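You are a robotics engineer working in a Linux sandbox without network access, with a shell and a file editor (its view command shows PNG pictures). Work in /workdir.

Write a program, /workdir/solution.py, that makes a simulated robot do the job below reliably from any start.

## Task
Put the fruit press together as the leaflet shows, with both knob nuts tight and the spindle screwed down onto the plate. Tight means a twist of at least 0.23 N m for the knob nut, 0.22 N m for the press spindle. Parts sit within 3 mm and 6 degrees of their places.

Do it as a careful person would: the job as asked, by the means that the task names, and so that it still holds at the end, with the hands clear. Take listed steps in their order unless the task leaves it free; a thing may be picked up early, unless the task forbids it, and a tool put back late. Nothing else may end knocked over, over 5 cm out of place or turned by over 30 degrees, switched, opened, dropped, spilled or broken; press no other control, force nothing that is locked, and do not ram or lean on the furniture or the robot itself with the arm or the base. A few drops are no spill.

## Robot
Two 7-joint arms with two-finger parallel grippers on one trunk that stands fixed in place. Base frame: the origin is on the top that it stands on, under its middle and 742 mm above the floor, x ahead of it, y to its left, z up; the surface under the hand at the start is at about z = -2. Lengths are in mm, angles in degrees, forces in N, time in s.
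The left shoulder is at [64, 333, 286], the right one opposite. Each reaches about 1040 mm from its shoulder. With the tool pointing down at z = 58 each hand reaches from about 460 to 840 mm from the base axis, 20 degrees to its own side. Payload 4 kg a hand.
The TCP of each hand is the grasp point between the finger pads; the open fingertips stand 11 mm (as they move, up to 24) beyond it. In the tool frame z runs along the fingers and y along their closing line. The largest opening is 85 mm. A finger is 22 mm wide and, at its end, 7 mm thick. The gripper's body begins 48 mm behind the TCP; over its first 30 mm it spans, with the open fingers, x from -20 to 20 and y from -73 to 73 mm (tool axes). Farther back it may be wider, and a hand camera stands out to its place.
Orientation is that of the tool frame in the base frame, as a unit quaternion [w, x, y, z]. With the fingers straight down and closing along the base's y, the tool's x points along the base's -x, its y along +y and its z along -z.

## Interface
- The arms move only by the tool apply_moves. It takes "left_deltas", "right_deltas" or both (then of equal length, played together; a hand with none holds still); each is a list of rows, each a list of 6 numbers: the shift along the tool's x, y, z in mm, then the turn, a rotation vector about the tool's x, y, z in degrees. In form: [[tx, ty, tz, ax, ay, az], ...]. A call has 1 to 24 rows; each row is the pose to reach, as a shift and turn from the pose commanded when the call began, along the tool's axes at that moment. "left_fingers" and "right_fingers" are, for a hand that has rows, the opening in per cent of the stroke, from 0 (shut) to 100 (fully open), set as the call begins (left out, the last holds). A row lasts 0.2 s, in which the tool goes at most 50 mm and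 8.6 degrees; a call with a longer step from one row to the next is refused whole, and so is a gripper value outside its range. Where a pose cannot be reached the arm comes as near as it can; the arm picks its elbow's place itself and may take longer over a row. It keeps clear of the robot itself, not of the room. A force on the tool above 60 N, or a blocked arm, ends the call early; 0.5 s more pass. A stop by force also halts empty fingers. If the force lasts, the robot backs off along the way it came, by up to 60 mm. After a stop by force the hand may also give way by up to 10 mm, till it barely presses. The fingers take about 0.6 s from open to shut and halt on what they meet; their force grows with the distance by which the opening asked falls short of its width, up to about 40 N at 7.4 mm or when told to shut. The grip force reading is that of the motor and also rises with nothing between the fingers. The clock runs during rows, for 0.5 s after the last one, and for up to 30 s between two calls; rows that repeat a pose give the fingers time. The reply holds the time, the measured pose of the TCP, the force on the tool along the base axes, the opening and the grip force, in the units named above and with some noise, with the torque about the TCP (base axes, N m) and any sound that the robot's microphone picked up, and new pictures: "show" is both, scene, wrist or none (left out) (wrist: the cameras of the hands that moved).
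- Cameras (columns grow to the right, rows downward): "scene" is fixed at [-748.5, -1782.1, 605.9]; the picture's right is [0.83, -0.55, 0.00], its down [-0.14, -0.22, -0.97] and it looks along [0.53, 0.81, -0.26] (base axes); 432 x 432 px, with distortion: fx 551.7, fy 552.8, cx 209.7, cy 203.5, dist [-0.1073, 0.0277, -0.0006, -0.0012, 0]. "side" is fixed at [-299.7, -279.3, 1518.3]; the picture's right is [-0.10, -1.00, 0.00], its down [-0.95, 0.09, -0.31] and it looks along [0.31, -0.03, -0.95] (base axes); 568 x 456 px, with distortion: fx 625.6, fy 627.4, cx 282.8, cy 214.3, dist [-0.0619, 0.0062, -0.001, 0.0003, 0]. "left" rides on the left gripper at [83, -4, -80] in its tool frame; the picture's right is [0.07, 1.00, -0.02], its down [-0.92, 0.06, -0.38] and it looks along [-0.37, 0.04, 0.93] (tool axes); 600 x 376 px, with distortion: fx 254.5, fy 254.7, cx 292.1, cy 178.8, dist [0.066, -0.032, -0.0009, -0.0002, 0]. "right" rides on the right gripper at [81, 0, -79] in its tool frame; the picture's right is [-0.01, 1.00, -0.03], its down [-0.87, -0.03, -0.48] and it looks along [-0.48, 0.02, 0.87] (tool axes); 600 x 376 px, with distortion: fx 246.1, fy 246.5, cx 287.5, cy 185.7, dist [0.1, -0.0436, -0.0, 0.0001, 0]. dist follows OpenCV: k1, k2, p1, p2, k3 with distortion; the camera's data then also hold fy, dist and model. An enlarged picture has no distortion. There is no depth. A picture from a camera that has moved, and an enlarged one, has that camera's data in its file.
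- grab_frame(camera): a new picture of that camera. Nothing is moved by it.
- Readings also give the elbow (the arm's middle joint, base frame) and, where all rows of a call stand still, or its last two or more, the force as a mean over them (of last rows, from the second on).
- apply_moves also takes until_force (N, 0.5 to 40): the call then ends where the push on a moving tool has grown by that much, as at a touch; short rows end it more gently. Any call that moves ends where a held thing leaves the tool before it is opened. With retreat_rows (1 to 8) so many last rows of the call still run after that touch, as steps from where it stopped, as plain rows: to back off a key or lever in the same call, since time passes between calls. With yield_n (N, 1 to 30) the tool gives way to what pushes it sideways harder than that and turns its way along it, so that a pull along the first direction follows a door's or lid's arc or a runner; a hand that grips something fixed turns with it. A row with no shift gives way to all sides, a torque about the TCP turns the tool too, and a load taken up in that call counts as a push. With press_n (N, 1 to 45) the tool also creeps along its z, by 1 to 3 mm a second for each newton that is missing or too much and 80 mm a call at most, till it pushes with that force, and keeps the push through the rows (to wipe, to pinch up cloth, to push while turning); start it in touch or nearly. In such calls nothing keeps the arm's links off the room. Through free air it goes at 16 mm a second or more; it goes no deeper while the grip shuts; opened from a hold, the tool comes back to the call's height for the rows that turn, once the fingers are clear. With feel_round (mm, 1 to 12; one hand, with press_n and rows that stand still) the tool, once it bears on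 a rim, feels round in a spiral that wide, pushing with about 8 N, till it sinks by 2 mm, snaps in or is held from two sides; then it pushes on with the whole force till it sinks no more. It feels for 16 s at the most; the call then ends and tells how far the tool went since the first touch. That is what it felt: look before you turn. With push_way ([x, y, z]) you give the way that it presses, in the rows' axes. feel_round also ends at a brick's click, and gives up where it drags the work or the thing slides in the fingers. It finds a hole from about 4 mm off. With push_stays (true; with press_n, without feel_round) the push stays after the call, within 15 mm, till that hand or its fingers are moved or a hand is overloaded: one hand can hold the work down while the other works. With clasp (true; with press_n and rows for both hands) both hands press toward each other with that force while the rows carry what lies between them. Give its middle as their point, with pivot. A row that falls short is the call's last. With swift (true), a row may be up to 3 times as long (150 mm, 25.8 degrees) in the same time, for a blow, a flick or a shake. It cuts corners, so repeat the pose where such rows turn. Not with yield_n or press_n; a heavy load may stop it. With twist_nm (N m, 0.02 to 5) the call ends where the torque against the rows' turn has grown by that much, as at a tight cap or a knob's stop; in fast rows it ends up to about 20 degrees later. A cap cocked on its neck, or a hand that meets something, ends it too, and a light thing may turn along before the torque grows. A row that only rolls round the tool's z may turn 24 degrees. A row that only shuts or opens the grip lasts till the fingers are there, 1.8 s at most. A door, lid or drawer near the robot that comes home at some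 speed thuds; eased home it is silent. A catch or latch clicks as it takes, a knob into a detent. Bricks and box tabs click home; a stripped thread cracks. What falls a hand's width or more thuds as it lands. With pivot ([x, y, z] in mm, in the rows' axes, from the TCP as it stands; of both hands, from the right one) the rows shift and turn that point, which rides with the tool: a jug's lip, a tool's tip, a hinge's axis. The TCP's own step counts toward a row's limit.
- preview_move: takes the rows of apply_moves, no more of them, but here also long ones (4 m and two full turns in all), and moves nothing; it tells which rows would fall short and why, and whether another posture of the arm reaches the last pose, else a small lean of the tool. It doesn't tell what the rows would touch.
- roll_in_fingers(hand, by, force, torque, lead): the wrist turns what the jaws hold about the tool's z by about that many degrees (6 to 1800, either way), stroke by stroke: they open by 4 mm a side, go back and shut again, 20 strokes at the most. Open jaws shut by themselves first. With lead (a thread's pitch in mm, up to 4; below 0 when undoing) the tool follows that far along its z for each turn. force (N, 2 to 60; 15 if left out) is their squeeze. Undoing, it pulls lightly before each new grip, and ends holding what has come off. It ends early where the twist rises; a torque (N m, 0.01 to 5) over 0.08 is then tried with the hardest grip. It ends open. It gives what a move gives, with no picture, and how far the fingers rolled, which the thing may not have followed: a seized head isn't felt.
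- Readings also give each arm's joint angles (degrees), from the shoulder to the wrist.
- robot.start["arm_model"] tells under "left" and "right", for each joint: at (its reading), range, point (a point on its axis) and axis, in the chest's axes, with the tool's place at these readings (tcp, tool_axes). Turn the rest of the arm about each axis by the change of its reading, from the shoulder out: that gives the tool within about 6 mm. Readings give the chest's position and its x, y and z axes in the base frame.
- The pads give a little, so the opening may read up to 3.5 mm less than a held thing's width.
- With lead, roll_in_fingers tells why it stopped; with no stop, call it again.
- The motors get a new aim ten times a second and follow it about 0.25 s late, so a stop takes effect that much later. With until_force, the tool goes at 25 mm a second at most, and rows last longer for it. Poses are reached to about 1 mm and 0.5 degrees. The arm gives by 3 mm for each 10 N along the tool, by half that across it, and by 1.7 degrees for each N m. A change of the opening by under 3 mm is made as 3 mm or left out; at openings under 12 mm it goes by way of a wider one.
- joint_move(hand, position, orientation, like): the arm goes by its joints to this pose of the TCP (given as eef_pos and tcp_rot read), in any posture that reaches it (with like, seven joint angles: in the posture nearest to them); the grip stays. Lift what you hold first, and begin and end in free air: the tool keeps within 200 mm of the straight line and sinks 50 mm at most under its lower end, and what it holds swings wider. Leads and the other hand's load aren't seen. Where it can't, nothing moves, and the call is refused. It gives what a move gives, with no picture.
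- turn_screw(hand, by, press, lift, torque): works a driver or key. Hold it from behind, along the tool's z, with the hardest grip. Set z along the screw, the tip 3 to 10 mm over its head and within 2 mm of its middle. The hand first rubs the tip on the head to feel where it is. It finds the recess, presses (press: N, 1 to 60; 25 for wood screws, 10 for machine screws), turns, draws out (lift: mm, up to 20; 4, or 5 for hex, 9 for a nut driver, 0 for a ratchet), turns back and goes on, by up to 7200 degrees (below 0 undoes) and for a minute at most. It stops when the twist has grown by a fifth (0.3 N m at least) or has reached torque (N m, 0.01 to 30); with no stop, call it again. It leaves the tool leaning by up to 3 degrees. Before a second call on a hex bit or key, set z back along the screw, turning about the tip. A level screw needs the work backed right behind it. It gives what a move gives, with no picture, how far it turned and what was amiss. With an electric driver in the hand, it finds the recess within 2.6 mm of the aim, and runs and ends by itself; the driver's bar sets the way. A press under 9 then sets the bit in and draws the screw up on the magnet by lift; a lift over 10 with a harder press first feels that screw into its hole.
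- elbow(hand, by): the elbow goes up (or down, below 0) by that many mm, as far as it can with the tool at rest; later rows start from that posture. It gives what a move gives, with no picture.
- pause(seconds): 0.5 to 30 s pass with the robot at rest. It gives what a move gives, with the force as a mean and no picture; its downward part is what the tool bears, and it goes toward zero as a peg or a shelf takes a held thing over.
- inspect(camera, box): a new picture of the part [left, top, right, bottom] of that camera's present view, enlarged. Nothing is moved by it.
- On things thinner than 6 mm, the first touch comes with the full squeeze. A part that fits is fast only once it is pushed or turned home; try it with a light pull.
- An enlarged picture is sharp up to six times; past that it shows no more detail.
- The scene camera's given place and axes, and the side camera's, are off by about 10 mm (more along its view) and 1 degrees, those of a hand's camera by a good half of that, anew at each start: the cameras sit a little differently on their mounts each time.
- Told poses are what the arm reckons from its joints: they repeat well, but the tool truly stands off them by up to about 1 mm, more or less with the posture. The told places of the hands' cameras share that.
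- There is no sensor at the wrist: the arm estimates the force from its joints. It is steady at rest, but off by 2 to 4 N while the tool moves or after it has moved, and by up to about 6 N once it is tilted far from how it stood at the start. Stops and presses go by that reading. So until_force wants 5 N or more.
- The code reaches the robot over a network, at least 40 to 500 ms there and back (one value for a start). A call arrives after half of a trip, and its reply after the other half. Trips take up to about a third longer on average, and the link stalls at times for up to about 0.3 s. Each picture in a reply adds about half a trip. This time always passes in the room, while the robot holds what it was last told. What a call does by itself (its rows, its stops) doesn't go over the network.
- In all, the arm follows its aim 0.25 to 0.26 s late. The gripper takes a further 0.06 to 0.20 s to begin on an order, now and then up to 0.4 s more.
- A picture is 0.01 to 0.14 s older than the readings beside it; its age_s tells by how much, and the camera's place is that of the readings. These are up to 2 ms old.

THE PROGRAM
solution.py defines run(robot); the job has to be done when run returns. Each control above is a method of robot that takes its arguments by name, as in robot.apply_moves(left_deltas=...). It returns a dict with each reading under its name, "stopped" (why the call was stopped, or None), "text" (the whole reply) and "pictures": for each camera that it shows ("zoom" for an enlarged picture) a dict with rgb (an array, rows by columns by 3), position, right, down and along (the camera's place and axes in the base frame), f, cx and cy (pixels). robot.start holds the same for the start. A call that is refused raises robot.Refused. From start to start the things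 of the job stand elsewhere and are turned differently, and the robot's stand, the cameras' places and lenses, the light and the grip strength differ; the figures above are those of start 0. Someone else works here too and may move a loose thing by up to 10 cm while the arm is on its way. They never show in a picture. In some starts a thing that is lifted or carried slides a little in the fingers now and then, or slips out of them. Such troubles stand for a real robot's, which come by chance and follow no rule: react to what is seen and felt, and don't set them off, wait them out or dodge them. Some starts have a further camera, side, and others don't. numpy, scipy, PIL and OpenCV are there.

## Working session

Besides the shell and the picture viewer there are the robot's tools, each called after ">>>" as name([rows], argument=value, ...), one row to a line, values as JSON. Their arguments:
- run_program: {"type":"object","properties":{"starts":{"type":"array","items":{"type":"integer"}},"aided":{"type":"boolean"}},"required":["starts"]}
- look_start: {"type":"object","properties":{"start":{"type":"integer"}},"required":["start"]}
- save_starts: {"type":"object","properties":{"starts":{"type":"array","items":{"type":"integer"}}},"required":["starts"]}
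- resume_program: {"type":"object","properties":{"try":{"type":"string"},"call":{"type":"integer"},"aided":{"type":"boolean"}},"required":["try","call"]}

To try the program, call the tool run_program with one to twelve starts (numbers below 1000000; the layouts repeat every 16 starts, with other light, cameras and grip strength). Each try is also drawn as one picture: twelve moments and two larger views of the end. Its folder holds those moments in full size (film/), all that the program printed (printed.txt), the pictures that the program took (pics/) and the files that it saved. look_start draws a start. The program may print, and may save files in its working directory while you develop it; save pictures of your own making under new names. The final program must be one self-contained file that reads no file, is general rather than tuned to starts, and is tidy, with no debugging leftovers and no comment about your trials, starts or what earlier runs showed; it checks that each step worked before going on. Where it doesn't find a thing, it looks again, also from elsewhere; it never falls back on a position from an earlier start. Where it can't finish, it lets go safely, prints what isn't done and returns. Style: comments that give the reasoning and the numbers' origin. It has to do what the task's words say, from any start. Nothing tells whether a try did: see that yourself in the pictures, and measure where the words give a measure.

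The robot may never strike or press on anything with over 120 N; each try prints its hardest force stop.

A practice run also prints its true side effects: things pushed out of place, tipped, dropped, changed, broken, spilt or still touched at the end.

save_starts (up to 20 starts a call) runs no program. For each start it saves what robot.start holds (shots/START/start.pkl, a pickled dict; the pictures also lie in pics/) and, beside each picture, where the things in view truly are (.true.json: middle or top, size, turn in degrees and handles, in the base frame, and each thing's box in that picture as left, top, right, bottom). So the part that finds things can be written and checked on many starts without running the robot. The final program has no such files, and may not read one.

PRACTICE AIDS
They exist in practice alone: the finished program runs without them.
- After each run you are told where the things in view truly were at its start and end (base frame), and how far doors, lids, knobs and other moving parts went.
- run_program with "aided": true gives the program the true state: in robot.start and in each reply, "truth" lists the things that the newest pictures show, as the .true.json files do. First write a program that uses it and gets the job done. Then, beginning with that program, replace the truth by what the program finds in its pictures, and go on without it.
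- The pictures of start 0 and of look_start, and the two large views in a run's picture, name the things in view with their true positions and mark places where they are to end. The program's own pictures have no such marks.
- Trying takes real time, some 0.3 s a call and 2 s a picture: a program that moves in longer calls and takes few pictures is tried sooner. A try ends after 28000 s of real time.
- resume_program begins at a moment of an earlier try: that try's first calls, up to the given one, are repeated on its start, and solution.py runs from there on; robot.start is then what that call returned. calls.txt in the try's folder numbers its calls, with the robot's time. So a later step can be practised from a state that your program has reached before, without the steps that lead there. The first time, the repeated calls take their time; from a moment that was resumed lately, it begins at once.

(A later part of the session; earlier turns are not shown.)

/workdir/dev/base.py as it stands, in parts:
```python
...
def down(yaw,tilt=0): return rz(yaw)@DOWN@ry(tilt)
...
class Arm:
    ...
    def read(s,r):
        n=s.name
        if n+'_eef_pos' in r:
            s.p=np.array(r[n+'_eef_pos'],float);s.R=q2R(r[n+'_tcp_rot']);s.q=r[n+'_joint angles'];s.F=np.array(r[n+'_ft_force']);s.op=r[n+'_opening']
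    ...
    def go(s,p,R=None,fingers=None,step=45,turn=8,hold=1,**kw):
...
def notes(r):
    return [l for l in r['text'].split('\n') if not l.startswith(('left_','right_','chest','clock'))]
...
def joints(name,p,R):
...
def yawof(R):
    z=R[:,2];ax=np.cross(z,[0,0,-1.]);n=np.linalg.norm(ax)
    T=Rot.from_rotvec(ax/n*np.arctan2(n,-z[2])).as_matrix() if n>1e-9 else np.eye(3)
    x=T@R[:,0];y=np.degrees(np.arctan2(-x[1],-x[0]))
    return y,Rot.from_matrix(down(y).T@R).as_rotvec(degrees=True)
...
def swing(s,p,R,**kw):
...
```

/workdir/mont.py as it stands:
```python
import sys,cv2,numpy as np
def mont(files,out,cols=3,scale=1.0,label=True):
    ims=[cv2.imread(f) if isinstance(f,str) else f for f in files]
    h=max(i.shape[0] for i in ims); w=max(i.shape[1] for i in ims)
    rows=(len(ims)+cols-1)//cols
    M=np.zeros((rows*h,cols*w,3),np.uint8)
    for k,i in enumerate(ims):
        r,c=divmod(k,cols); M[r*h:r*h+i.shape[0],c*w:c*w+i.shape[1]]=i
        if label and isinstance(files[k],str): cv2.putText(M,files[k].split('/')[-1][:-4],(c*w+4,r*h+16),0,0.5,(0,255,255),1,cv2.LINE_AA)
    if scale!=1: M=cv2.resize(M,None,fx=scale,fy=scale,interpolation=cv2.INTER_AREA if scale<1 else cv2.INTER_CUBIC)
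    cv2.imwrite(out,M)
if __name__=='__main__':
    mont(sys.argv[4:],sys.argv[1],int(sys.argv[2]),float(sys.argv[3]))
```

View /workdir/v/a.png

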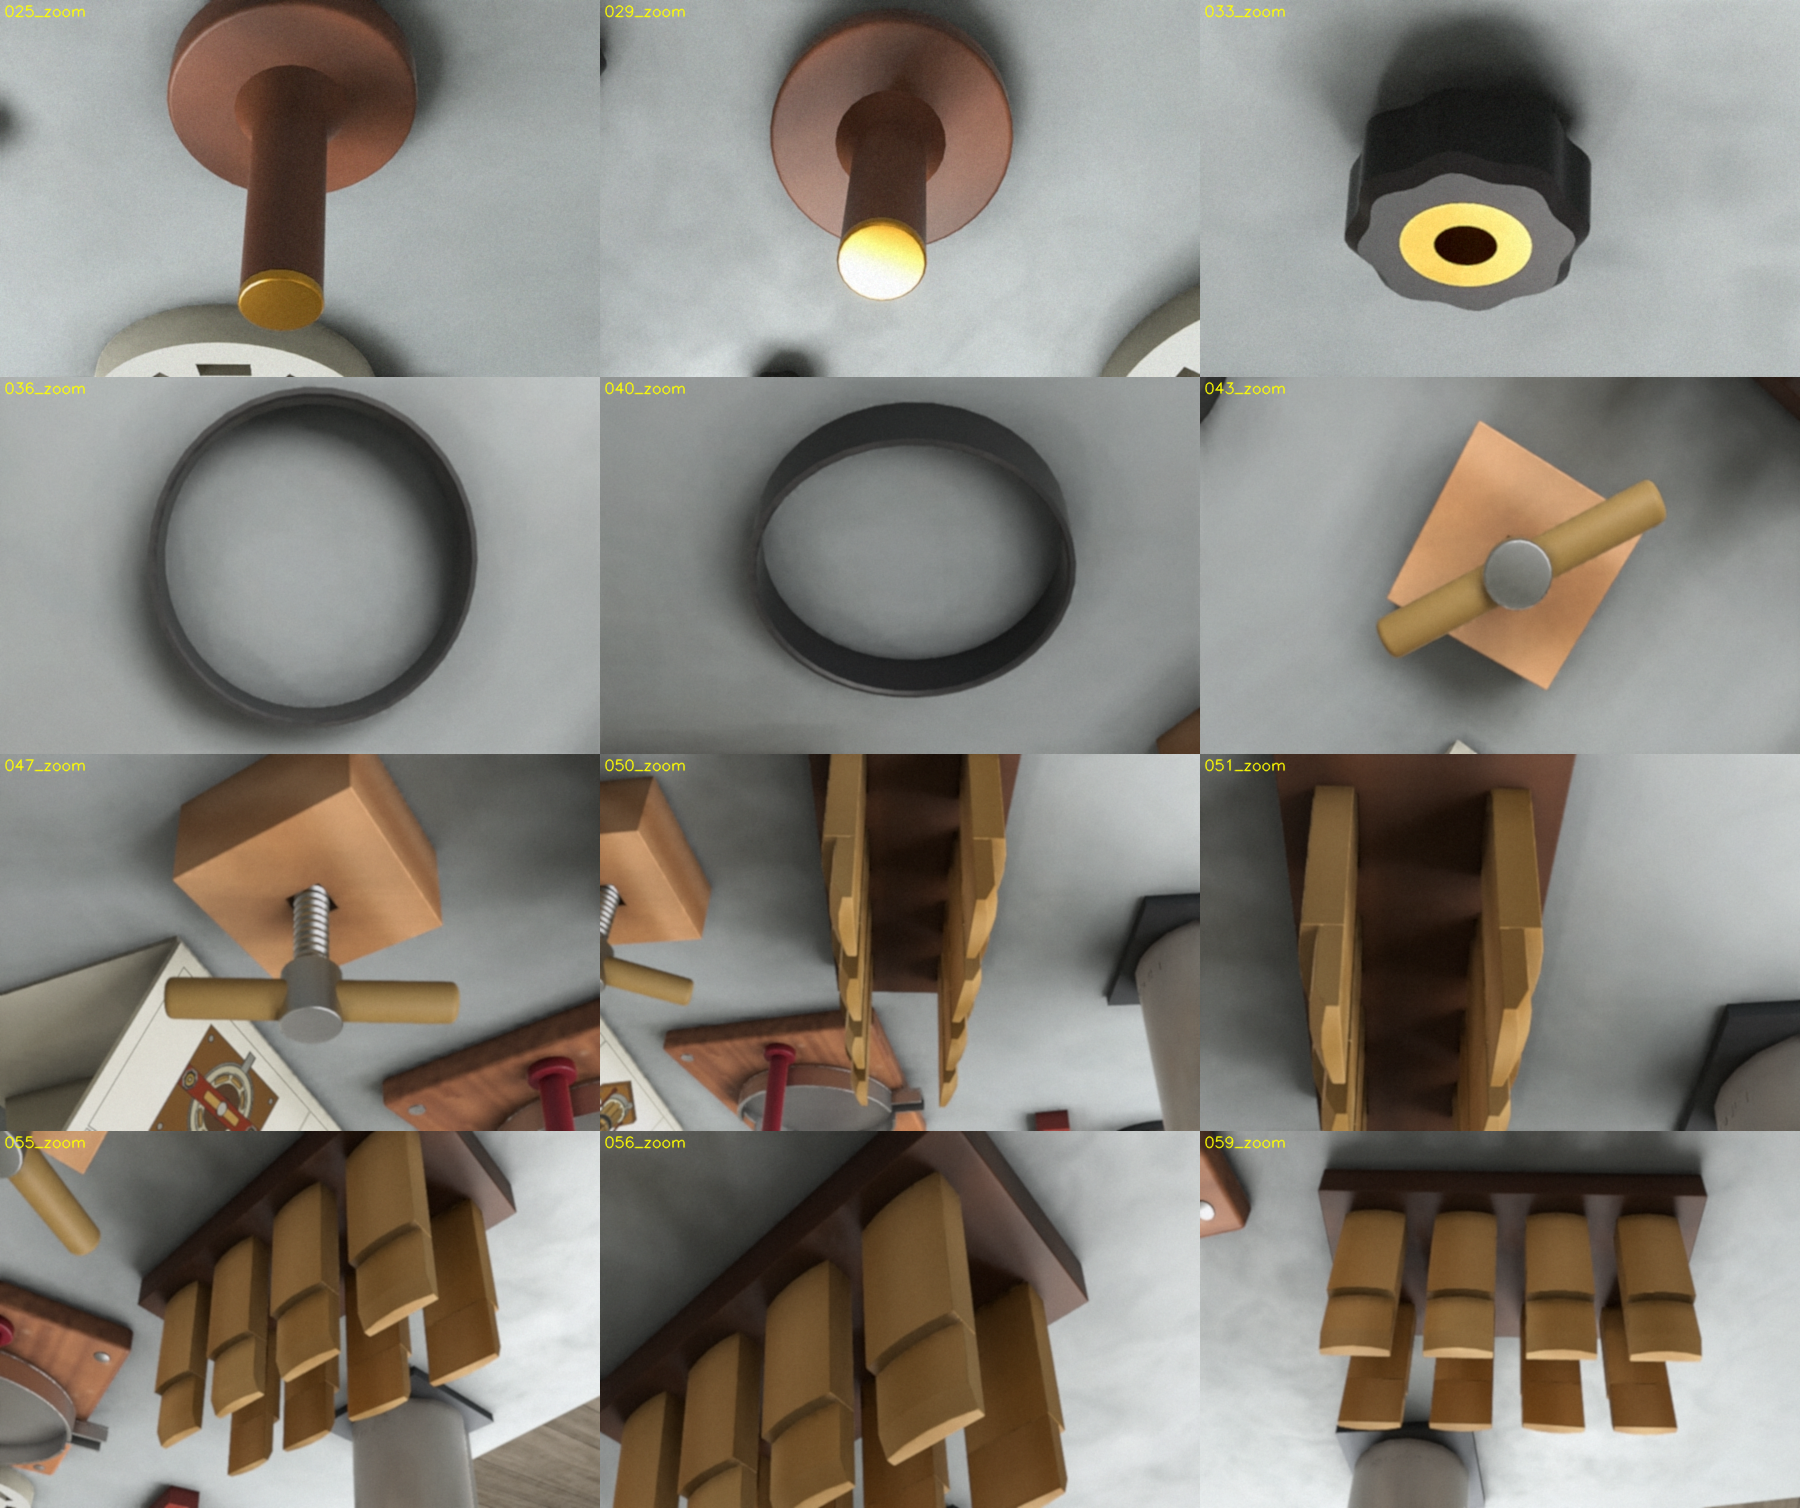

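View /workdir/v/b.png

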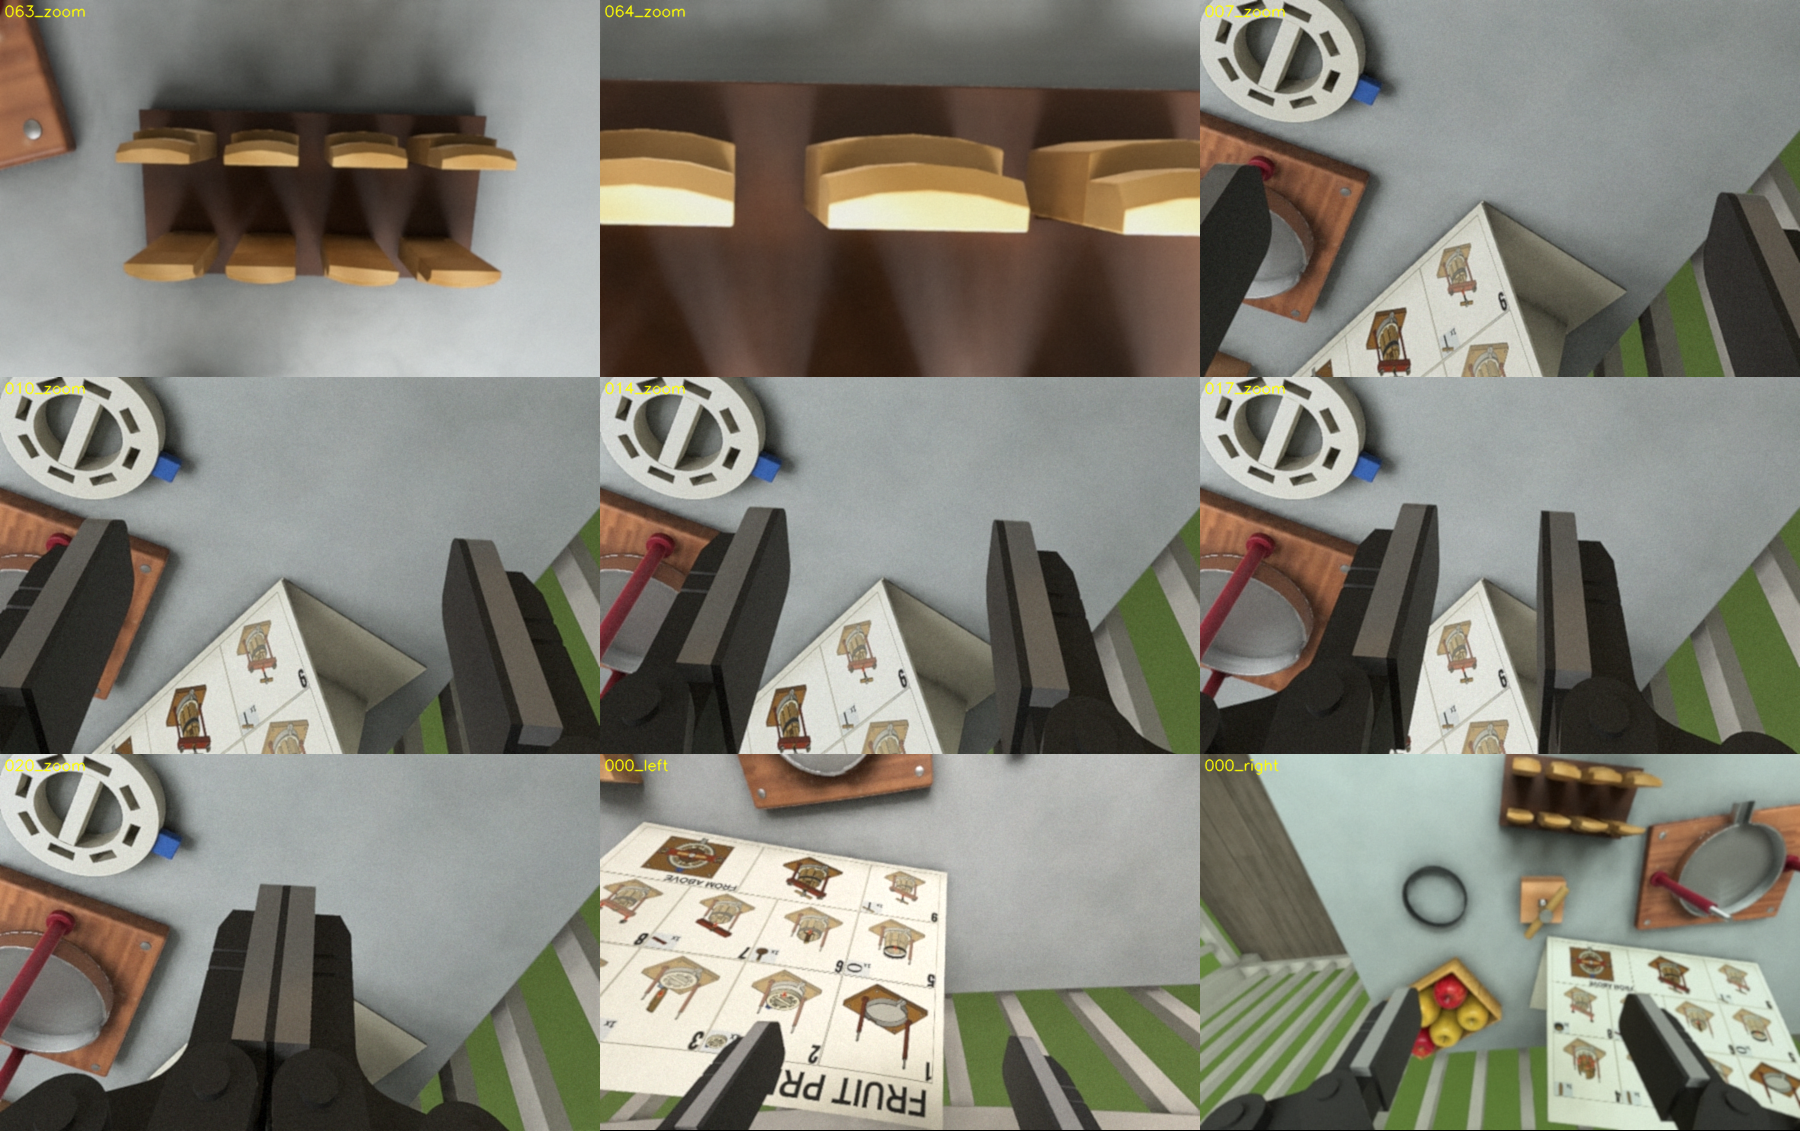

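```bash
cd /workdir; cat > dev/ba.py <<'E'
import pickle,numpy as np,cv2,sys
from scipy.spatial.transform import Rotation as Rot
from scipy.optimize import least_squares
def K(c): return np.array([[c['f'],0,c['cx']],[0,c.get('fy',c['f']),c['cy']],[0,0,1.]])
def norm(c,uv): return cv2.undistortPoints(np.array(uv,float).reshape(-1,1,2),K(c),np.array(c.get('dist',np.zeros(5)),float)).reshape(-1,2)
def pose(c,d):
    R=np.array([c['right'],c['down'],c['along']]).T
    u,_,vt=np.linalg.svd(R);R=u@vt
    return c['position']+R@d[:3],R@Rot.from_rotvec(d[3:6],degrees=True).as_matrix()
sift=cv2.SIFT_create(contrastThreshold=0.02,enable_precise_upscale=True)
def feats(c):
    k,d=sift.detectAndCompute(cv2.cvtColor(c['rgb'],cv2.COLOR_RGB2GRAY),None);return np.array([x.pt for x in k]),d
def match(a,b):
    m=cv2.BFMatcher().knnMatch(a[1],b[1],k=2);g=[(x.queryIdx,x.trainIdx) for x,y in m if x.distance<0.75*y.distance]
    return np.array(g,int).reshape(-1,2)
if __name__=='__main__':
    L=pickle.load(open(sys.argv[1],'rb'))
    for i,c in enumerate(L):
        if 'dist' in c and i+1<len(L) and c['tag'] in('base','fing'):
            z=L[i+1];a,b=feats(c),feats(z);g=match(a,b)
            for off in (0,0.5):
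                e=(norm(c,a[0][g[:,0]]+off)-norm(z,b[0][g[:,1]]+off))*c['f'];ok=np.linalg.norm(e,axis=1)<2
                print(c['tag'],off,ok.sum(),round(z['f']/c['f'],2),np.median(e[ok],0).round(2),e[ok].std(0).round(2),end=' | ')
            Rc=np.array([c['right'],c['down'],c['along']]).T
            print((c['R'].T@(c['position']-c['p'])).round(1),(z['position']-c['position']).round(1))
E
python3 dev/ba.py runs/005_start8/log.pkl
cat > dev/e3.py <<'E'
def show(a,r,tag):
    a.read(r);print(tag,r['clock'],a.p,np.round(yawof(a.R)[0],1),a.q,r[a.name+'_elbow'],a.F,r[a.name+'_torque'],r['stopped'],notes(r),round(time.time()-T0,1))
T0=time.time()
def quat(R):
    q=Rot.from_matrix(R).as_quat();return [q[3],q[0],q[1],q[2]]
def jm(a,p,R,tag):
    try:
        r=a.robot.joint_move(hand=a.name,position=list(map(float,p)),orientation=quat(R),like=list(joints(a.name,p,R)));a.cp,a.cR=np.array(p,float),R;show(a,r,tag);print('   like',joints(a.name,p,R).round())
    except a.robot.Refused as e: print(tag,'refused',e)
def run(robot):
    L=Arm(robot,'left');R=Arm(robot,'right')
    swing(L,[400,300,330],down(-60))
    show(R,R.go([340,-200,330],down(60),turn=8),'go')
    show(R,robot.elbow(hand='right',by=200),'elbow')
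    jm(R,R.cp,down(80),'jm')
    show(R,R.go(R.cp,down(170),turn=23),'roll fast')
    show(R,R.go(R.cp,down(260),turn=8),'roll slow')
    show(R,R.go(R.cp,down(350),turn=23),'roll fast')
    show(R,robot.elbow(hand='right',by=200),'elbow')
    jm(R,R.cp,R.cR,'jm same')
    show(R,R.go(R.cp),'still')
    jm(R,R.cp,down(80),'jm roll')
    show(R,R.go(R.cp),'still')
    jm(R,[300,-650,330],down(100),'jm far')
    show(R,R.go(R.cp),'still')
    show(R,R.go(R.cp+[0,0,-100]),'down')
    show(R,R.go(R.cp+[0.3,0,0]),'tiny')
    show(R,R.go(R.cp+[0.3,0,0]),'tiny')
    show(R,R.go(R.cp+[0.3,0,0]),'tiny')
    show(R,R.go(R.cp+[-0.3,0,0]),'tiny')
    show(R,R.go(R.cp+[-0.3,0,0]),'tiny')
    show(R,R.go(R.cp+[-0.3,0,0]),'tiny')
    show(R,robot.pause(seconds=3),'pause')
    show(R,R.go([280,-650,40],fingers=0),'down')
    r=robot.apply_moves(right_deltas=[[0,0,2*k,0,0,0] for k in range(1,20)],until_force=6);show(R,r,'touch')
    show(R,robot.apply_moves(right_deltas=[[0,0,0,0,0,0]]*2),'still')
    show(R,robot.apply_moves(right_deltas=[[0,0,-10,0,0,0]]*2),'up10')
    r=robot.apply_moves(right_deltas=[[0,0,0.6*k,0,0,0] for k in range(1,25)],until_force=5);show(R,r,'touch')
    show(R,robot.apply_moves(right_deltas=[[0,0,1,0,0,0]]*2),'down1')
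    show(R,robot.apply_moves(right_deltas=[[0,0,1,0,0,0]]*2),'down1')
    show(R,robot.apply_moves(right_deltas=[[0,0,1,0,0,0]]*2),'down1')
    show(R,robot.apply_moves(right_deltas=[[0,0,-10,0,0,0]]*2),'up10')
    show(R,robot.apply_moves(right_deltas=[[0,0,0,0,0,0]]*10,press_n=8),'press')
    show(R,robot.apply_moves(right_deltas=[[0,0,0,0,0,0]]*2),'still')
    show(R,robot.apply_moves(right_deltas=[[0,0,-10,0,0,0]]*2),'up10')
    show(R,robot.apply_moves(right_deltas=[[0,0,-40,0,0,0]]*2),'up40')
E
cat dev/base.py dev/e3.py > solution.py
```

```text
fing 0 106 2.06 [-0.25 -0.28] [0.5  0.51] | fing 0.5 105 2.06 [-0.02 -0.05] [0.5  0.47] | [ 82.2   4.3 -75.6] [0.  0.1 0. ]
fing 0 94 2.06 [-0.26 -0.32] [0.58 0.59] | fing 0.5 92 2.06 [-0.04 -0.08] [0.53 0.56] | [ 82.2   4.3 -75.5] [0. 0. 0.]
fing 0 102 2.06 [-0.25 -0.25] [0.45 0.57] | fing 0.5 103 2.06 [-0.   -0.02] [0.46 0.59] | [ 82.2   4.3 -75.5] [0. 0. 0.]
fing 0 102 2.06 [-0.17 -0.31] [0.51 0.6 ] | fing 0.5 102 2.06 [ 0.07 -0.08] [0.54 0.57] | [ 82.3   4.3 -75.6] [0. 0. 0.]
fing 0 85 2.06 [-0.1  -0.27] [0.59 0.52] | fing 0.5 86 2.06 [ 0.14 -0.04] [0.59 0.56] | [ 82.4   4.2 -75.6] [0. 0. 0.]
base 0 78 1.89 [-0.23 -0.23] [0.52 0.47] | base 0.5 82 1.89 [-0.02 -0.02] [0.57 0.54] | [ 77.7  -4.2 -75.4] [ 0.  -0.2  0.1]
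base 0 91 1.89 [-0.01 -0.28] [0.47 0.47] | base 0.5 91 1.89 [ 0.23 -0.07] [0.47 0.47] | [ 77.7  -4.9 -75.1] [ 0.   0.2 -0.1]
base 0 123 1.89 [-0.03 -0.34] [0.42 0.45] | base 0.5 124 1.89 [ 0.18 -0.11] [0.44 0.47] | [ 77.6  -4.6 -75.4] [0.2 0.1 0. ]
base 0 80 1.89 [-0.19 -0.35] [0.47 0.57] | base 0.5 80 1.89 [-0.01 -0.14] [0.45 0.56] | [ 77.6  -4.7 -75. ] [-0.1  0.   0. ]
base 0 126 1.89 [-0.19 -0.29] [0.46 0.43] | base 0.5 128 1.89 [ 0.03 -0.06] [0.5  0.46] | [ 77.6  -4.5 -75. ] [0.1 0.1 0.1]
base 0 101 1.89 [-0.28 -0.18] [0.42 0.58] | base 0.5 102 1.89 [-0.05  0.04] [0.42 0.61] | [ 77.5  -4.7 -75.2] [ 0.1  0.  -0.1]
base 0 144 1.89 [-0.18 -0.43] [0.44 0.49] | base 0.5 145 1.89 [ 0.05 -0.2 ] [0.44 0.51] | [ 77.4  -4.5 -75.5] [ 0.  -0.1  0.2]
base 0 80 1.89 [-0.26 -0.17] [0.49 0.47] | base 0.5 81 1.89 [-0.06  0.04] [0.52 0.47] | [ 77.5  -4.6 -74.9] [0. 0. 0.]
```

>>> run_program(starts=[8], aided=true)

```text
start 8: the program ran to its end; ended at 82 s after 36 calls; force stops 0; side effects: none; picture: runs/006_start8/film.png
truly, at the start (base frame, mm): stave ring middle [322.0, 58.0, 3.0], turned -86.0 degrees; stave middle [230.0, -349.0, 51.0], turned 84.0 degrees; stave middle [225.0, -395.0, 51.0], turned 84.0 degrees; stave middle [221.0, -441.0, 51.0], turned 80.0 degrees; stave middle [216.0, -487.0, 51.0], turned 84.0 degrees; stave middle [288.0, -355.0, 51.0], turned -96.0 degrees; stave middle [283.0, -401.0, 51.0], turned -96.0 degrees; stave middle [278.0, -447.0, 51.0], turned -96.0 degrees; stave middle [274.0, -493.0, 51.0], turned -96.0 degrees; iron hoop middle [414.0, -638.0, 3.0], turned -47.0 degrees; pressing plate middle [336.0, 247.0, 40.0], turned -30.0 degrees; cross beam middle [108.0, 28.0, 7.0], turned -80.0 degrees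; knob nut middle [214.0, 224.0, 1.0], turned -53.0 degrees; knob nut middle [301.0, 355.0, 1.0], turned -95.0 degrees; press spindle middle [409.0, -445.0, 42.0], turned 148.0 degrees; leaflet middle [613.0, -226.0, 126.0], turned -97.0 degrees
truly, at the end (base frame, mm): stave ring middle [322.0, 58.0, 3.0], turned -86.0 degrees; stave middle [230.0, -349.0, 51.0], turned 84.0 degrees; stave middle [225.0, -395.0, 51.0], turned 84.0 degrees; stave middle [221.0, -441.0, 51.0], turned 80.0 degrees; stave middle [216.0, -487.0, 51.0], turned 84.0 degrees; stave middle [288.0, -355.0, 51.0], turned -96.0 degrees; stave middle [283.0, -401.0, 51.0], turned -96.0 degrees; stave middle [278.0, -447.0, 51.0], turned -96.0 degrees; stave middle [274.0, -493.0, 51.0], turned -96.0 degrees; iron hoop middle [414.0, -638.0, 3.0], turned -47.0 degrees; pressing plate middle [336.0, 247.0, 40.0], turned -30.0 degrees; cross beam middle [108.0, 28.0, 7.0], turned -80.0 degrees; knob nut middle [214.0, 224.0, 1.0], turned -53.0 degrees; knob nut middle [301.0, 355.0, 1.0], turned -95.0 degrees; press spindle middle [409.0, -445.0, 42.0], turned 148.0 degrees; stave rack middle [252.0, -421.0, 3.0], turned -96.0 degrees
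7.9, -1.7, 24.7, -22.8] [201.8, -541.0, 621.0] [ 0.6  0.1 -2.1] [-0.14, 0.13, 0.01] None ["right joints allow a turn about the tool's z of: [210.0, -260.0]"] 47.7
touch 72.0 [ 280.  -650.    21.5] 100.0 [-54.9, 37.9, 1.1, 117.9, -1.8, 24.0, -22.7] [204.0, -545.0, 618.0] [-2.1  2.8  0.4] [-0.43, -0.41, 0.17] stopped in row 9 (right hand): the force on the tool changed by as much as was asked; the commanded pose now lies on the row's line, as far along as the tool got ["right joints allow a turn about the tool's z of: [210.0, -260.0]", "stopped in row 9 (right hand): the force on the tool changed by as much as was asked; the commanded pose now lies on the row's line, as far along as the tool got"] 49.3
down1 73.0 [ 279.8 -650.    20.5] 100.0 [-54.9, 38.0, 1.1, 117.9, -1.8, 23.9, -22.7] [205.1, -545.0, 617.0] [-1.   1.4  1.1] [-0.29, -0.29, 0.21] None ["right joints allow a turn about the tool's z of: [210.0, -260.0]"] 50.1
down1 74.1 [ 279.9 -649.7   19.4] 100.0 [-54.9, 38.2, 1.1, 118.0, -1.8, 23.7, -22.7] [205.2, -546.1, 616.0] [-0.9  0.6  0.2] [-0.22, -0.22, 0.14] None ["right joints allow a turn about the tool's z of: [210.0, -260.0]"] 50.9
down1 75.2 [ 279.9 -650.1   18.2] 100.0 [-54.9, 38.3, 1.1, 118.0, -1.8, 23.5, -22.7] [205.8, -547.0, 616.0] [ 0.8  0.8 -1.4] [-0.13, -0.02, 0.26] None ["right joints allow a turn about the tool's z of: [210.0, -260.0]"] 51.7
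up10 76.3 [ 280.1 -650.3   28.9] 100.0 [-54.8, 36.8, 1.3, 117.7, -1.8, 25.3, -22.7] [201.1, -538.9, 621.9] [-1.2 -1.  -1.2] [0.19, -0.16, 0.0] None ["right joints allow a turn about the tool's z of: [210.0, -260.0]"] 52.5
press 79.0 [ 280.1 -650.1   16. ] 100.0 [-54.9, 38.7, 1.2, 118.0, -2.0, 23.3, -22.5] [206.9, -547.9, 613.9] [-1.1  1.6  8.1] [0.0, 0.1, 0.21] None ["right joints allow a turn about the tool's z of: [210.0, -260.0]"] 54.6
still 80.1 [ 280.1 -650.1   16. ] 100.0 [-54.9, 38.7, 1.2, 118.0, -2.0, 23.3, -22.5] [206.9, -547.9, 613.9] [-0.9  1.7  8.2] [-0.03, 0.11, 0.18] None ["right joints allow a turn about the tool's z of: [210.0, -260.0]"] 55.6
up10 81.2 [ 279.7 -649.7   23.5] 100.0 [-54.8, 37.6, 1.3, 118.0, -2.0, 24.3, -22.5] [204.1, -543.1, 619.0] [-1.3  1.8 -1.1] [-0.37, -0.16, 0.04] None ["right joints allow a turn about the tool's z of: [210.0, -260.0]"] 56.4
up40 82.3 [ 279.4 -650.    63.8] 100.0 [-54.5, 32.1, 1.8, 116.7, -1.9, 31.0, -22.5] [186.0, -514.8, 642.2] [-0.8  1.  -0.9] [-0.18, -0.19, 0.11] None ["right joints allow a turn about the tool's z of: [210.0, -260.0]"] 57.2
```

```bash
cd /workdir; sed 's/right joints allow a turn about the tool.s z of/turn/' $(ls -d runs/* | tail -1)/printed.txt
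```

```text
go 11.7 [ 340.2 -199.1  329.8] 60.3 [-3.4, 1.2, -28.5, 101.3, 0.5, 77.7, -145.0] [66.1, -336.0, 706.9] [ 1.6  1.6 -2. ] [-0.31, 0.14, 0.17] None ["turn: [30.0, -320.0]"] 8.2
elbow 12.6 [ 340.1 -199.4  329.8] 60.2 [-3.4, 1.2, -28.5, 101.3, 0.5, 77.7, -144.9] [66.1, -336.0, 706.9] [ 1.2  1.  -1.7] [-0.24, 0.1, 0.19] None ['right hand out of reach, approached as far as the arm can: row 1'] 9.1
jm 14.8 [ 340.  -200.5  329.7] 80.0 [-3.6, 1.2, -28.4, 101.3, 0.5, 77.7, -124.9] [65.1, -336.2, 706.9] [-0.5  2.6  0.1] [-0.46, -0.08, 0.03] None [] 10.6
   like [  25.    0.    0.  102.   -0.   78. -125.]
roll fast 17.3 [ 340.  -199.8  329.8] 170.1 [-3.7, 1.2, -28.7, 101.3, 0.5, 77.7, -35.0] [64.9, -337.0, 707.0] [-0.3  2.2 -1.3] [-0.34, -0.06, 0.04] None ["turn: [140.0, -210.0]"] 12.2
roll slow 20.6 [ 340.2 -199.9  329.9] -99.9 [-4.0, 1.2, -29.0, 101.3, 0.6, 77.7, 55.0] [64.9, -337.0, 707.0] [-2.5  1.8 -1.2] [-0.35, -0.47, 0.08] None ["turn: [230.0, -120.0]"] 14.7
roll fast 23.1 [ 340.3 -199.7  329.7] -10.0 [-4.3, 1.2, -29.4, 101.3, 0.7, 77.6, 144.8] [64.9, -337.0, 707.0] [ 0.8  1.1 -0.5] [-0.15, 0.17, 0.04] None ["turn: [320.0, -30.0]"] 16.3
elbow 24.1 [ 340.4 -199.7  329.7] -10.1 [-4.3, 1.2, -29.4, 101.3, 0.7, 77.6, 144.7] [64.9, -337.0, 707.0] [ 0.8  1.1 -0.3] [-0.18, 0.17, 0.05] None ['right hand out of reach, approached as far as the arm can: row 1'] 17.2
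jm same 26.5 [ 339.8 -200.7  329.5] -10.1 [-4.4, 1.1, -29.3, 101.5, 0.6, 77.6, 144.9] [64.0, -336.9, 707.1] [ 0.6  1.7 -2. ] [-0.28, 0.18, 0.08] None [] 18.7
   like [ 25.   0.   0. 102.  -0.  78. 145.]
still 27.6 [ 339.8 -200.7  329.5] -10.1 [-4.4, 1.1, -29.3, 101.5, 0.6, 77.6, 144.9] [64.0, -336.9, 707.1] [ 0.3  1.6 -1.8] [-0.24, 0.14, 0.08] None ["turn: [320.0, -30.0]"] 19.4
jm roll 41.9 [ 339.9 -200.2  330.6] 80.0 [1.9, 1.0, -22.8, 101.3, 0.2, 78.0, -124.7] [64.9, -335.8, 707.2] [-1.5  0.1 -0.3] [-0.05, -0.27, 0.01] None [] 28.4
   like [  25.    0.    0.  102.   -0.   78. -125.]
still 43.0 [ 339.8 -200.2  330.5] 80.0 [1.9, 1.0, -22.8, 101.3, 0.2, 78.0, -124.7] [64.9, -335.8, 707.2] [-1.5  0.1 -0.2] [-0.04, -0.28, 0.02] None ["turn: [50.0, -300.0]"] 29.3
jm far 48.9 [ 300.1 -650.2  329.6] 99.9 [-52.3, 12.4, 1.6, 88.1, -0.6, 79.4, -26.2] [111.0, -405.1, 697.0] [-0.9  2.6 -1.9] [-0.44, -0.06, 0.12] None [] 33.1
   like [-53.  12.   0.  88.  -0.  79. -27.]
still 49.9 [ 300.2 -650.   329.8] 99.9 [-52.2, 12.4, 1.6, 88.1, -0.6, 79.4, -26.2] [111.0, -405.1, 697.0] [-0.9  2.7 -1.7] [-0.46, -0.06, 0.12] None ["turn: [150.0, -210.0]"] 34.0
down 51.4 [ 299.9 -649.7  230. ] 99.9 [-51.8, 16.9, 2.2, 101.4, -1.0, 61.7, -25.7] [131.9, -430.0, 688.0] [-0.7  0.8 -0.3] [-0.21, -0.18, 0.06] None ["turn: [160.0, -270.0]"] 35.1
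tiny 52.5 [ 299.9 -649.8  230.4] 99.9 [-51.8, 16.9, 2.2, 101.3, -1.0, 61.7, -25.7] [131.0, -428.9, 688.1] [-0.7  0.7 -0.3] [-0.2, -0.18, 0.06] None ["turn: [160.0, -270.0]"] 35.8
tiny 53.6 [ 300.7 -650.5  230.2] 99.9 [-51.8, 17.0, 2.2, 101.2, -1.0, 61.8, -25.8] [132.0, -430.0, 687.9] [-0.6  1.9 -0.9] [-0.39, -0.09, 0.17] None ["turn: [160.0, -270.0]"] 36.5
tiny 54.7 [ 300.7 -650.5  230.2] 99.9 [-51.8, 17.0, 2.2, 101.2, -1.0, 61.8, -25.8] [132.0, -430.0, 687.9] [-0.6  1.9 -0.8] [-0.38, -0.1, 0.18] None ["turn: [160.0, -270.0]"] 37.2
tiny 55.8 [ 300.7 -650.5  230.2] 99.9 [-51.8, 17.0, 2.2, 101.2, -1.0, 61.8, -25.8] [132.0, -430.0, 687.9] [-0.7  1.9 -0.7] [-0.38, -0.11, 0.18] None ["turn: [160.0, -270.0]"] 38.0
tiny 56.9 [ 300.7 -650.5  230.2] 99.9 [-51.8, 17.0, 2.2, 101.2, -1.0, 61.8, -25.8] [132.0, -430.0, 687.9] [-0.8  1.9 -1. ] [-0.37, -0.12, 0.18] None ["turn: [160.0, -270.0]"] 38.9
tiny 58.0 [ 300.1 -649.8  230.4] 99.9 [-51.8, 16.9, 2.2, 101.4, -1.0, 61.7, -25.7] [131.0, -429.1, 687.9] [-0.7  2.  -1.2] [-0.4, -0.13, 0.11] None ["turn: [160.0, -270.0]"] 39.5
pause 61.7 [ 300.1 -649.8  230.4] 99.9 [-51.8, 16.9, 2.2, 101.4, -1.0, 61.7, -25.7] [130.9, -430.0, 688.1] [-0.5  2.  -0.9] [-0.4, -0.09, 0.09] None [] 41.8
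down 63.6 [ 279.4 -650.1   40. ] 100.0 [-55.0, 35.3, 1.1, 117.5, -1.4, 27.1, -23.0] [194.8, -531.9, 628.9] [-1.2  0.4  1. ] [-0.21, -0.11, 0.19] None ["turn: [210.0, -260.0]"] 43.4
touch 67.2 [ 280.1 -650.3   16.1] 100.0 [-55.0, 38.7, 1.0, 118.0, -1.7, 23.2, -22.8] [207.0, -548.0, 614.0] [-3.5  0.2  1.2] [-0.25, -0.55, 0.31] stopped in row 15 (right hand): the force on the tool changed by as much as was asked; the commanded pose now lies on the row's line, as far along as the tool got ["turn: [210.0, -260.0]", "stopped in row 15 (right hand): the force on the tool changed by as much as was asked; the commanded pose now lies on the row's line, as far along as the tool got"] 45.9
still 68.3 [ 280.  -650.1   16.1] 100.0 [-55.0, 38.6, 1.0, 118.0, -1.7, 23.2, -22.8] [205.9, -547.9, 614.0] [-3.8  0.4  0.8] [-0.26, -0.57, 0.3] None ["turn: [210.0, -260.0]"] 46.9
up10 69.4 [ 279.6 -649.7   26.3] 100.0 [-54.9, 37.2, 1.2, 117.9, -1.7, 24.7, -22.8] [201.8, -541.0, 621.0] [ 0.6  0.1 -2.1] [-0.14, 0.13, 0.01] None ["turn: [210.0, -260.0]"] 47.7
touch 72.0 [ 280.  -650.    21.5] 100.0 [-54.9, 37.9, 1.1, 117.9, -1.8, 24.0, -22.7] [204.0, -545.0, 618.0] [-2.1  2.8  0.4] [-0.43, -0.41, 0.17] stopped in row 9 (right hand): the force on the tool changed by as much as was asked; the commanded pose now lies on the row's line, as far along as the tool got ["turn: [210.0, -260.0]", "stopped in row 9 (right hand): the force on the tool changed by as much as was asked; the commanded pose now lies on the row's line, as far along as the tool got"] 49.3
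down1 73.0 [ 279.8 -650.    20.5] 100.0 [-54.9, 38.0, 1.1, 117.9, -1.8, 23.9, -22.7] [205.1, -545.0, 617.0] [-1.   1.4  1.1] [-0.29, -0.29, 0.21] None ["turn: [210.0, -260.0]"] 50.1
down1 74.1 [ 279.9 -649.7   19.4] 100.0 [-54.9, 38.2, 1.1, 118.0, -1.8, 23.7, -22.7] [205.2, -546.1, 616.0] [-0.9  0.6  0.2] [-0.22, -0.22, 0.14] None ["turn: [210.0, -260.0]"] 50.9
down1 75.2 [ 279.9 -650.1   18.2] 100.0 [-54.9, 38.3, 1.1, 118.0, -1.8, 23.5, -22.7] [205.8, -547.0, 616.0] [ 0.8  0.8 -1.4] [-0.13, -0.02, 0.26] None ["turn: [210.0, -260.0]"] 51.7
up10 76.3 [ 280.1 -650.3   28.9] 100.0 [-54.8, 36.8, 1.3, 117.7, -1.8, 25.3, -22.7] [201.1, -538.9, 621.9] [-1.2 -1.  -1.2] [0.19, -0.16, 0.0] None ["turn: [210.0, -260.0]"] 52.5
press 79.0 [ 280.1 -650.1   16. ] 100.0 [-54.9, 38.7, 1.2, 118.0, -2.0, 23.3, -22.5] [206.9, -547.9, 613.9] [-1.1  1.6  8.1] [0.0, 0.1, 0.21] None ["turn: [210.0, -260.0]"] 54.6
still 80.1 [ 280.1 -650.1   16. ] 100.0 [-54.9, 38.7, 1.2, 118.0, -2.0, 23.3, -22.5] [206.9, -547.9, 613.9] [-0.9  1.7  8.2] [-0.03, 0.11, 0.18] None ["turn: [210.0, -260.0]"] 55.6
up10 81.2 [ 279.7 -649.7   23.5] 100.0 [-54.8, 37.6, 1.3, 118.0, -2.0, 24.3, -22.5] [204.1, -543.1, 619.0] [-1.3  1.8 -1.1] [-0.37, -0.16, 0.04] None ["turn: [210.0, -260.0]"] 56.4
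up40 82.3 [ 279.4 -650.    63.8] 100.0 [-54.5, 32.1, 1.8, 116.7, -1.9, 31.0, -22.5] [186.0, -514.8, 642.2] [-0.8  1.  -0.9] [-0.18, -0.19, 0.11] None ["turn: [210.0, -260.0]"] 57.2
```

```bash
cd /workdir; cat > dev/ba2.py <<'E'
from ba import *
def calib(V,verbose=True):
    F=[feats(c) for c in V];pairs=[]
    for i in range(len(V)):
        for j in range(i):
            if np.linalg.norm(V[i]['position']-V[j]['position'])<20:continue
            g=match(F[i],F[j])
            if len(g)<10:continue
            a=np.c_[norm(V[i],F[i][0][g[:,0]]+.5),np.ones(len(g))];b=np.c_[norm(V[j],F[j][0][g[:,1]]+.5),np.ones(len(g))]
            pairs.append((i,j,a/np.linalg.norm(a,axis=1)[:,None],b/np.linalg.norm(b,axis=1)[:,None]))
    def res(d,split=False):
        P=[pose(c,d) for c in V];out=[]
        for i,j,a,b in pairs:
            A=a@P[i][1].T;B=b@P[j][1].T;t=P[j][0]-P[i][0]
            na=np.cross(t,A);nb=np.cross(t,B)
            out.append(1000*(na*B).sum(1)/np.sqrt((na**2).sum(1)+(nb**2).sum(1)))
        return out if split else np.concatenate(out)
    d=np.zeros(6)
    for s in (10,3,1): o=least_squares(res,d,loss='cauchy',f_scale=s);d=o.x
    r=res(d);ok=abs(r)<4
    print(d.round(2),ok.sum(),len(r),r[ok].std().round(2),np.sqrt(np.diag(np.linalg.inv(o.jac.T@o.jac))).round(2))
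    if verbose:print([(i,j,int((abs(x)<4).sum()),float(np.median(x[abs(x)<4]).round(2))) for (i,j,_,_),x in zip(pairs,res(d,True)) if (abs(x)<4).sum()>15])
    return d
if __name__=='__main__':
    L=pickle.load(open(sys.argv[1],'rb'))
    calib([c for c in L if c['arm']=='right' and 'dist' in c],False)
    calib([c for c in L if c['arm']=='right' and 'dist' in c and c['tag']=='base'])
    calib([c for c in L if c['arm']=='right' and 'dist' not in c and c['tag']=='base'])
    calib([c for c in L if c['arm']=='right'],False)
E
cd dev; python3 ba2.py ../runs/005_start8/log.pkl; cd ..;  f=(runs/005_start8/pics/*_zoom.png); python3 mont.py v/a.png 3 1 ${f[@]:19:8}
```

```text
[-2.67 -2.66  1.14 -0.22 -0.27 -0.48] 2720 7811 1.31 [0.14 0.18 0.16 0.02 0.02 0.01]
[ -0.67 -10.73  32.76  -0.2   -0.5   -0.32] 1902 3558 1.12 [0.25 2.49 9.34 0.02 0.01 0.03]
[(1, 0, 30, -0.32), (2, 1, 25, 0.02), (3, 0, 71, -0.04), (3, 1, 83, -0.46), (3, 2, 96, 0.16), (4, 1, 38, -0.39), (4, 2, 190, -0.05), (4, 3, 157, -0.05), (5, 0, 18, -0.59), (5, 1, 36, -0.21), (5, 2, 70, 0.06), (5, 3, 119, 0.15), (5, 4, 92, 0.08), (6, 1, 23, -0.37), (6, 2, 48, -0.13), (6, 3, 90, 0.24), (6, 4, 73, 0.04), (6, 5, 247, 0.12), (7, 0, 18, 0.54), (7, 2, 36, -0.1), (7, 3, 61, -0.19), (7, 4, 56, -0.41), (7, 5, 134, -0.35), (7, 6, 76, 0.06)]
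[ -1.7  -11.82  39.78  -0.05  -0.33  -0.33] 1388 2348 1.03 [ 0.36  3.04 11.58  0.04  0.05  0.04]
[(1, 0, 26, -0.36), (2, 1, 27, 0.03), (3, 0, 38, 0.01), (3, 1, 56, -0.0), (3, 2, 48, 0.1), (4, 1, 50, -0.33), (4, 2, 121, -0.27), (4, 3, 158, 0.06), (5, 2, 43, 0.22), (5, 3, 107, -0.03), (5, 4, 79, 0.15), (6, 2, 28, 0.09), (6, 3, 68, 0.1), (6, 4, 51, 0.08), (6, 5, 169, -0.14), (7, 3, 56, -0.15), (7, 4, 34, -0.14), (7, 5, 102, -0.22), (7, 6, 61, 0.32)]
[-2.68 -2.31  1.26 -0.16 -0.3  -0.42] 6012 20562 1.27 [0.1  0.12 0.11 0.01 0.01 0.01]
```

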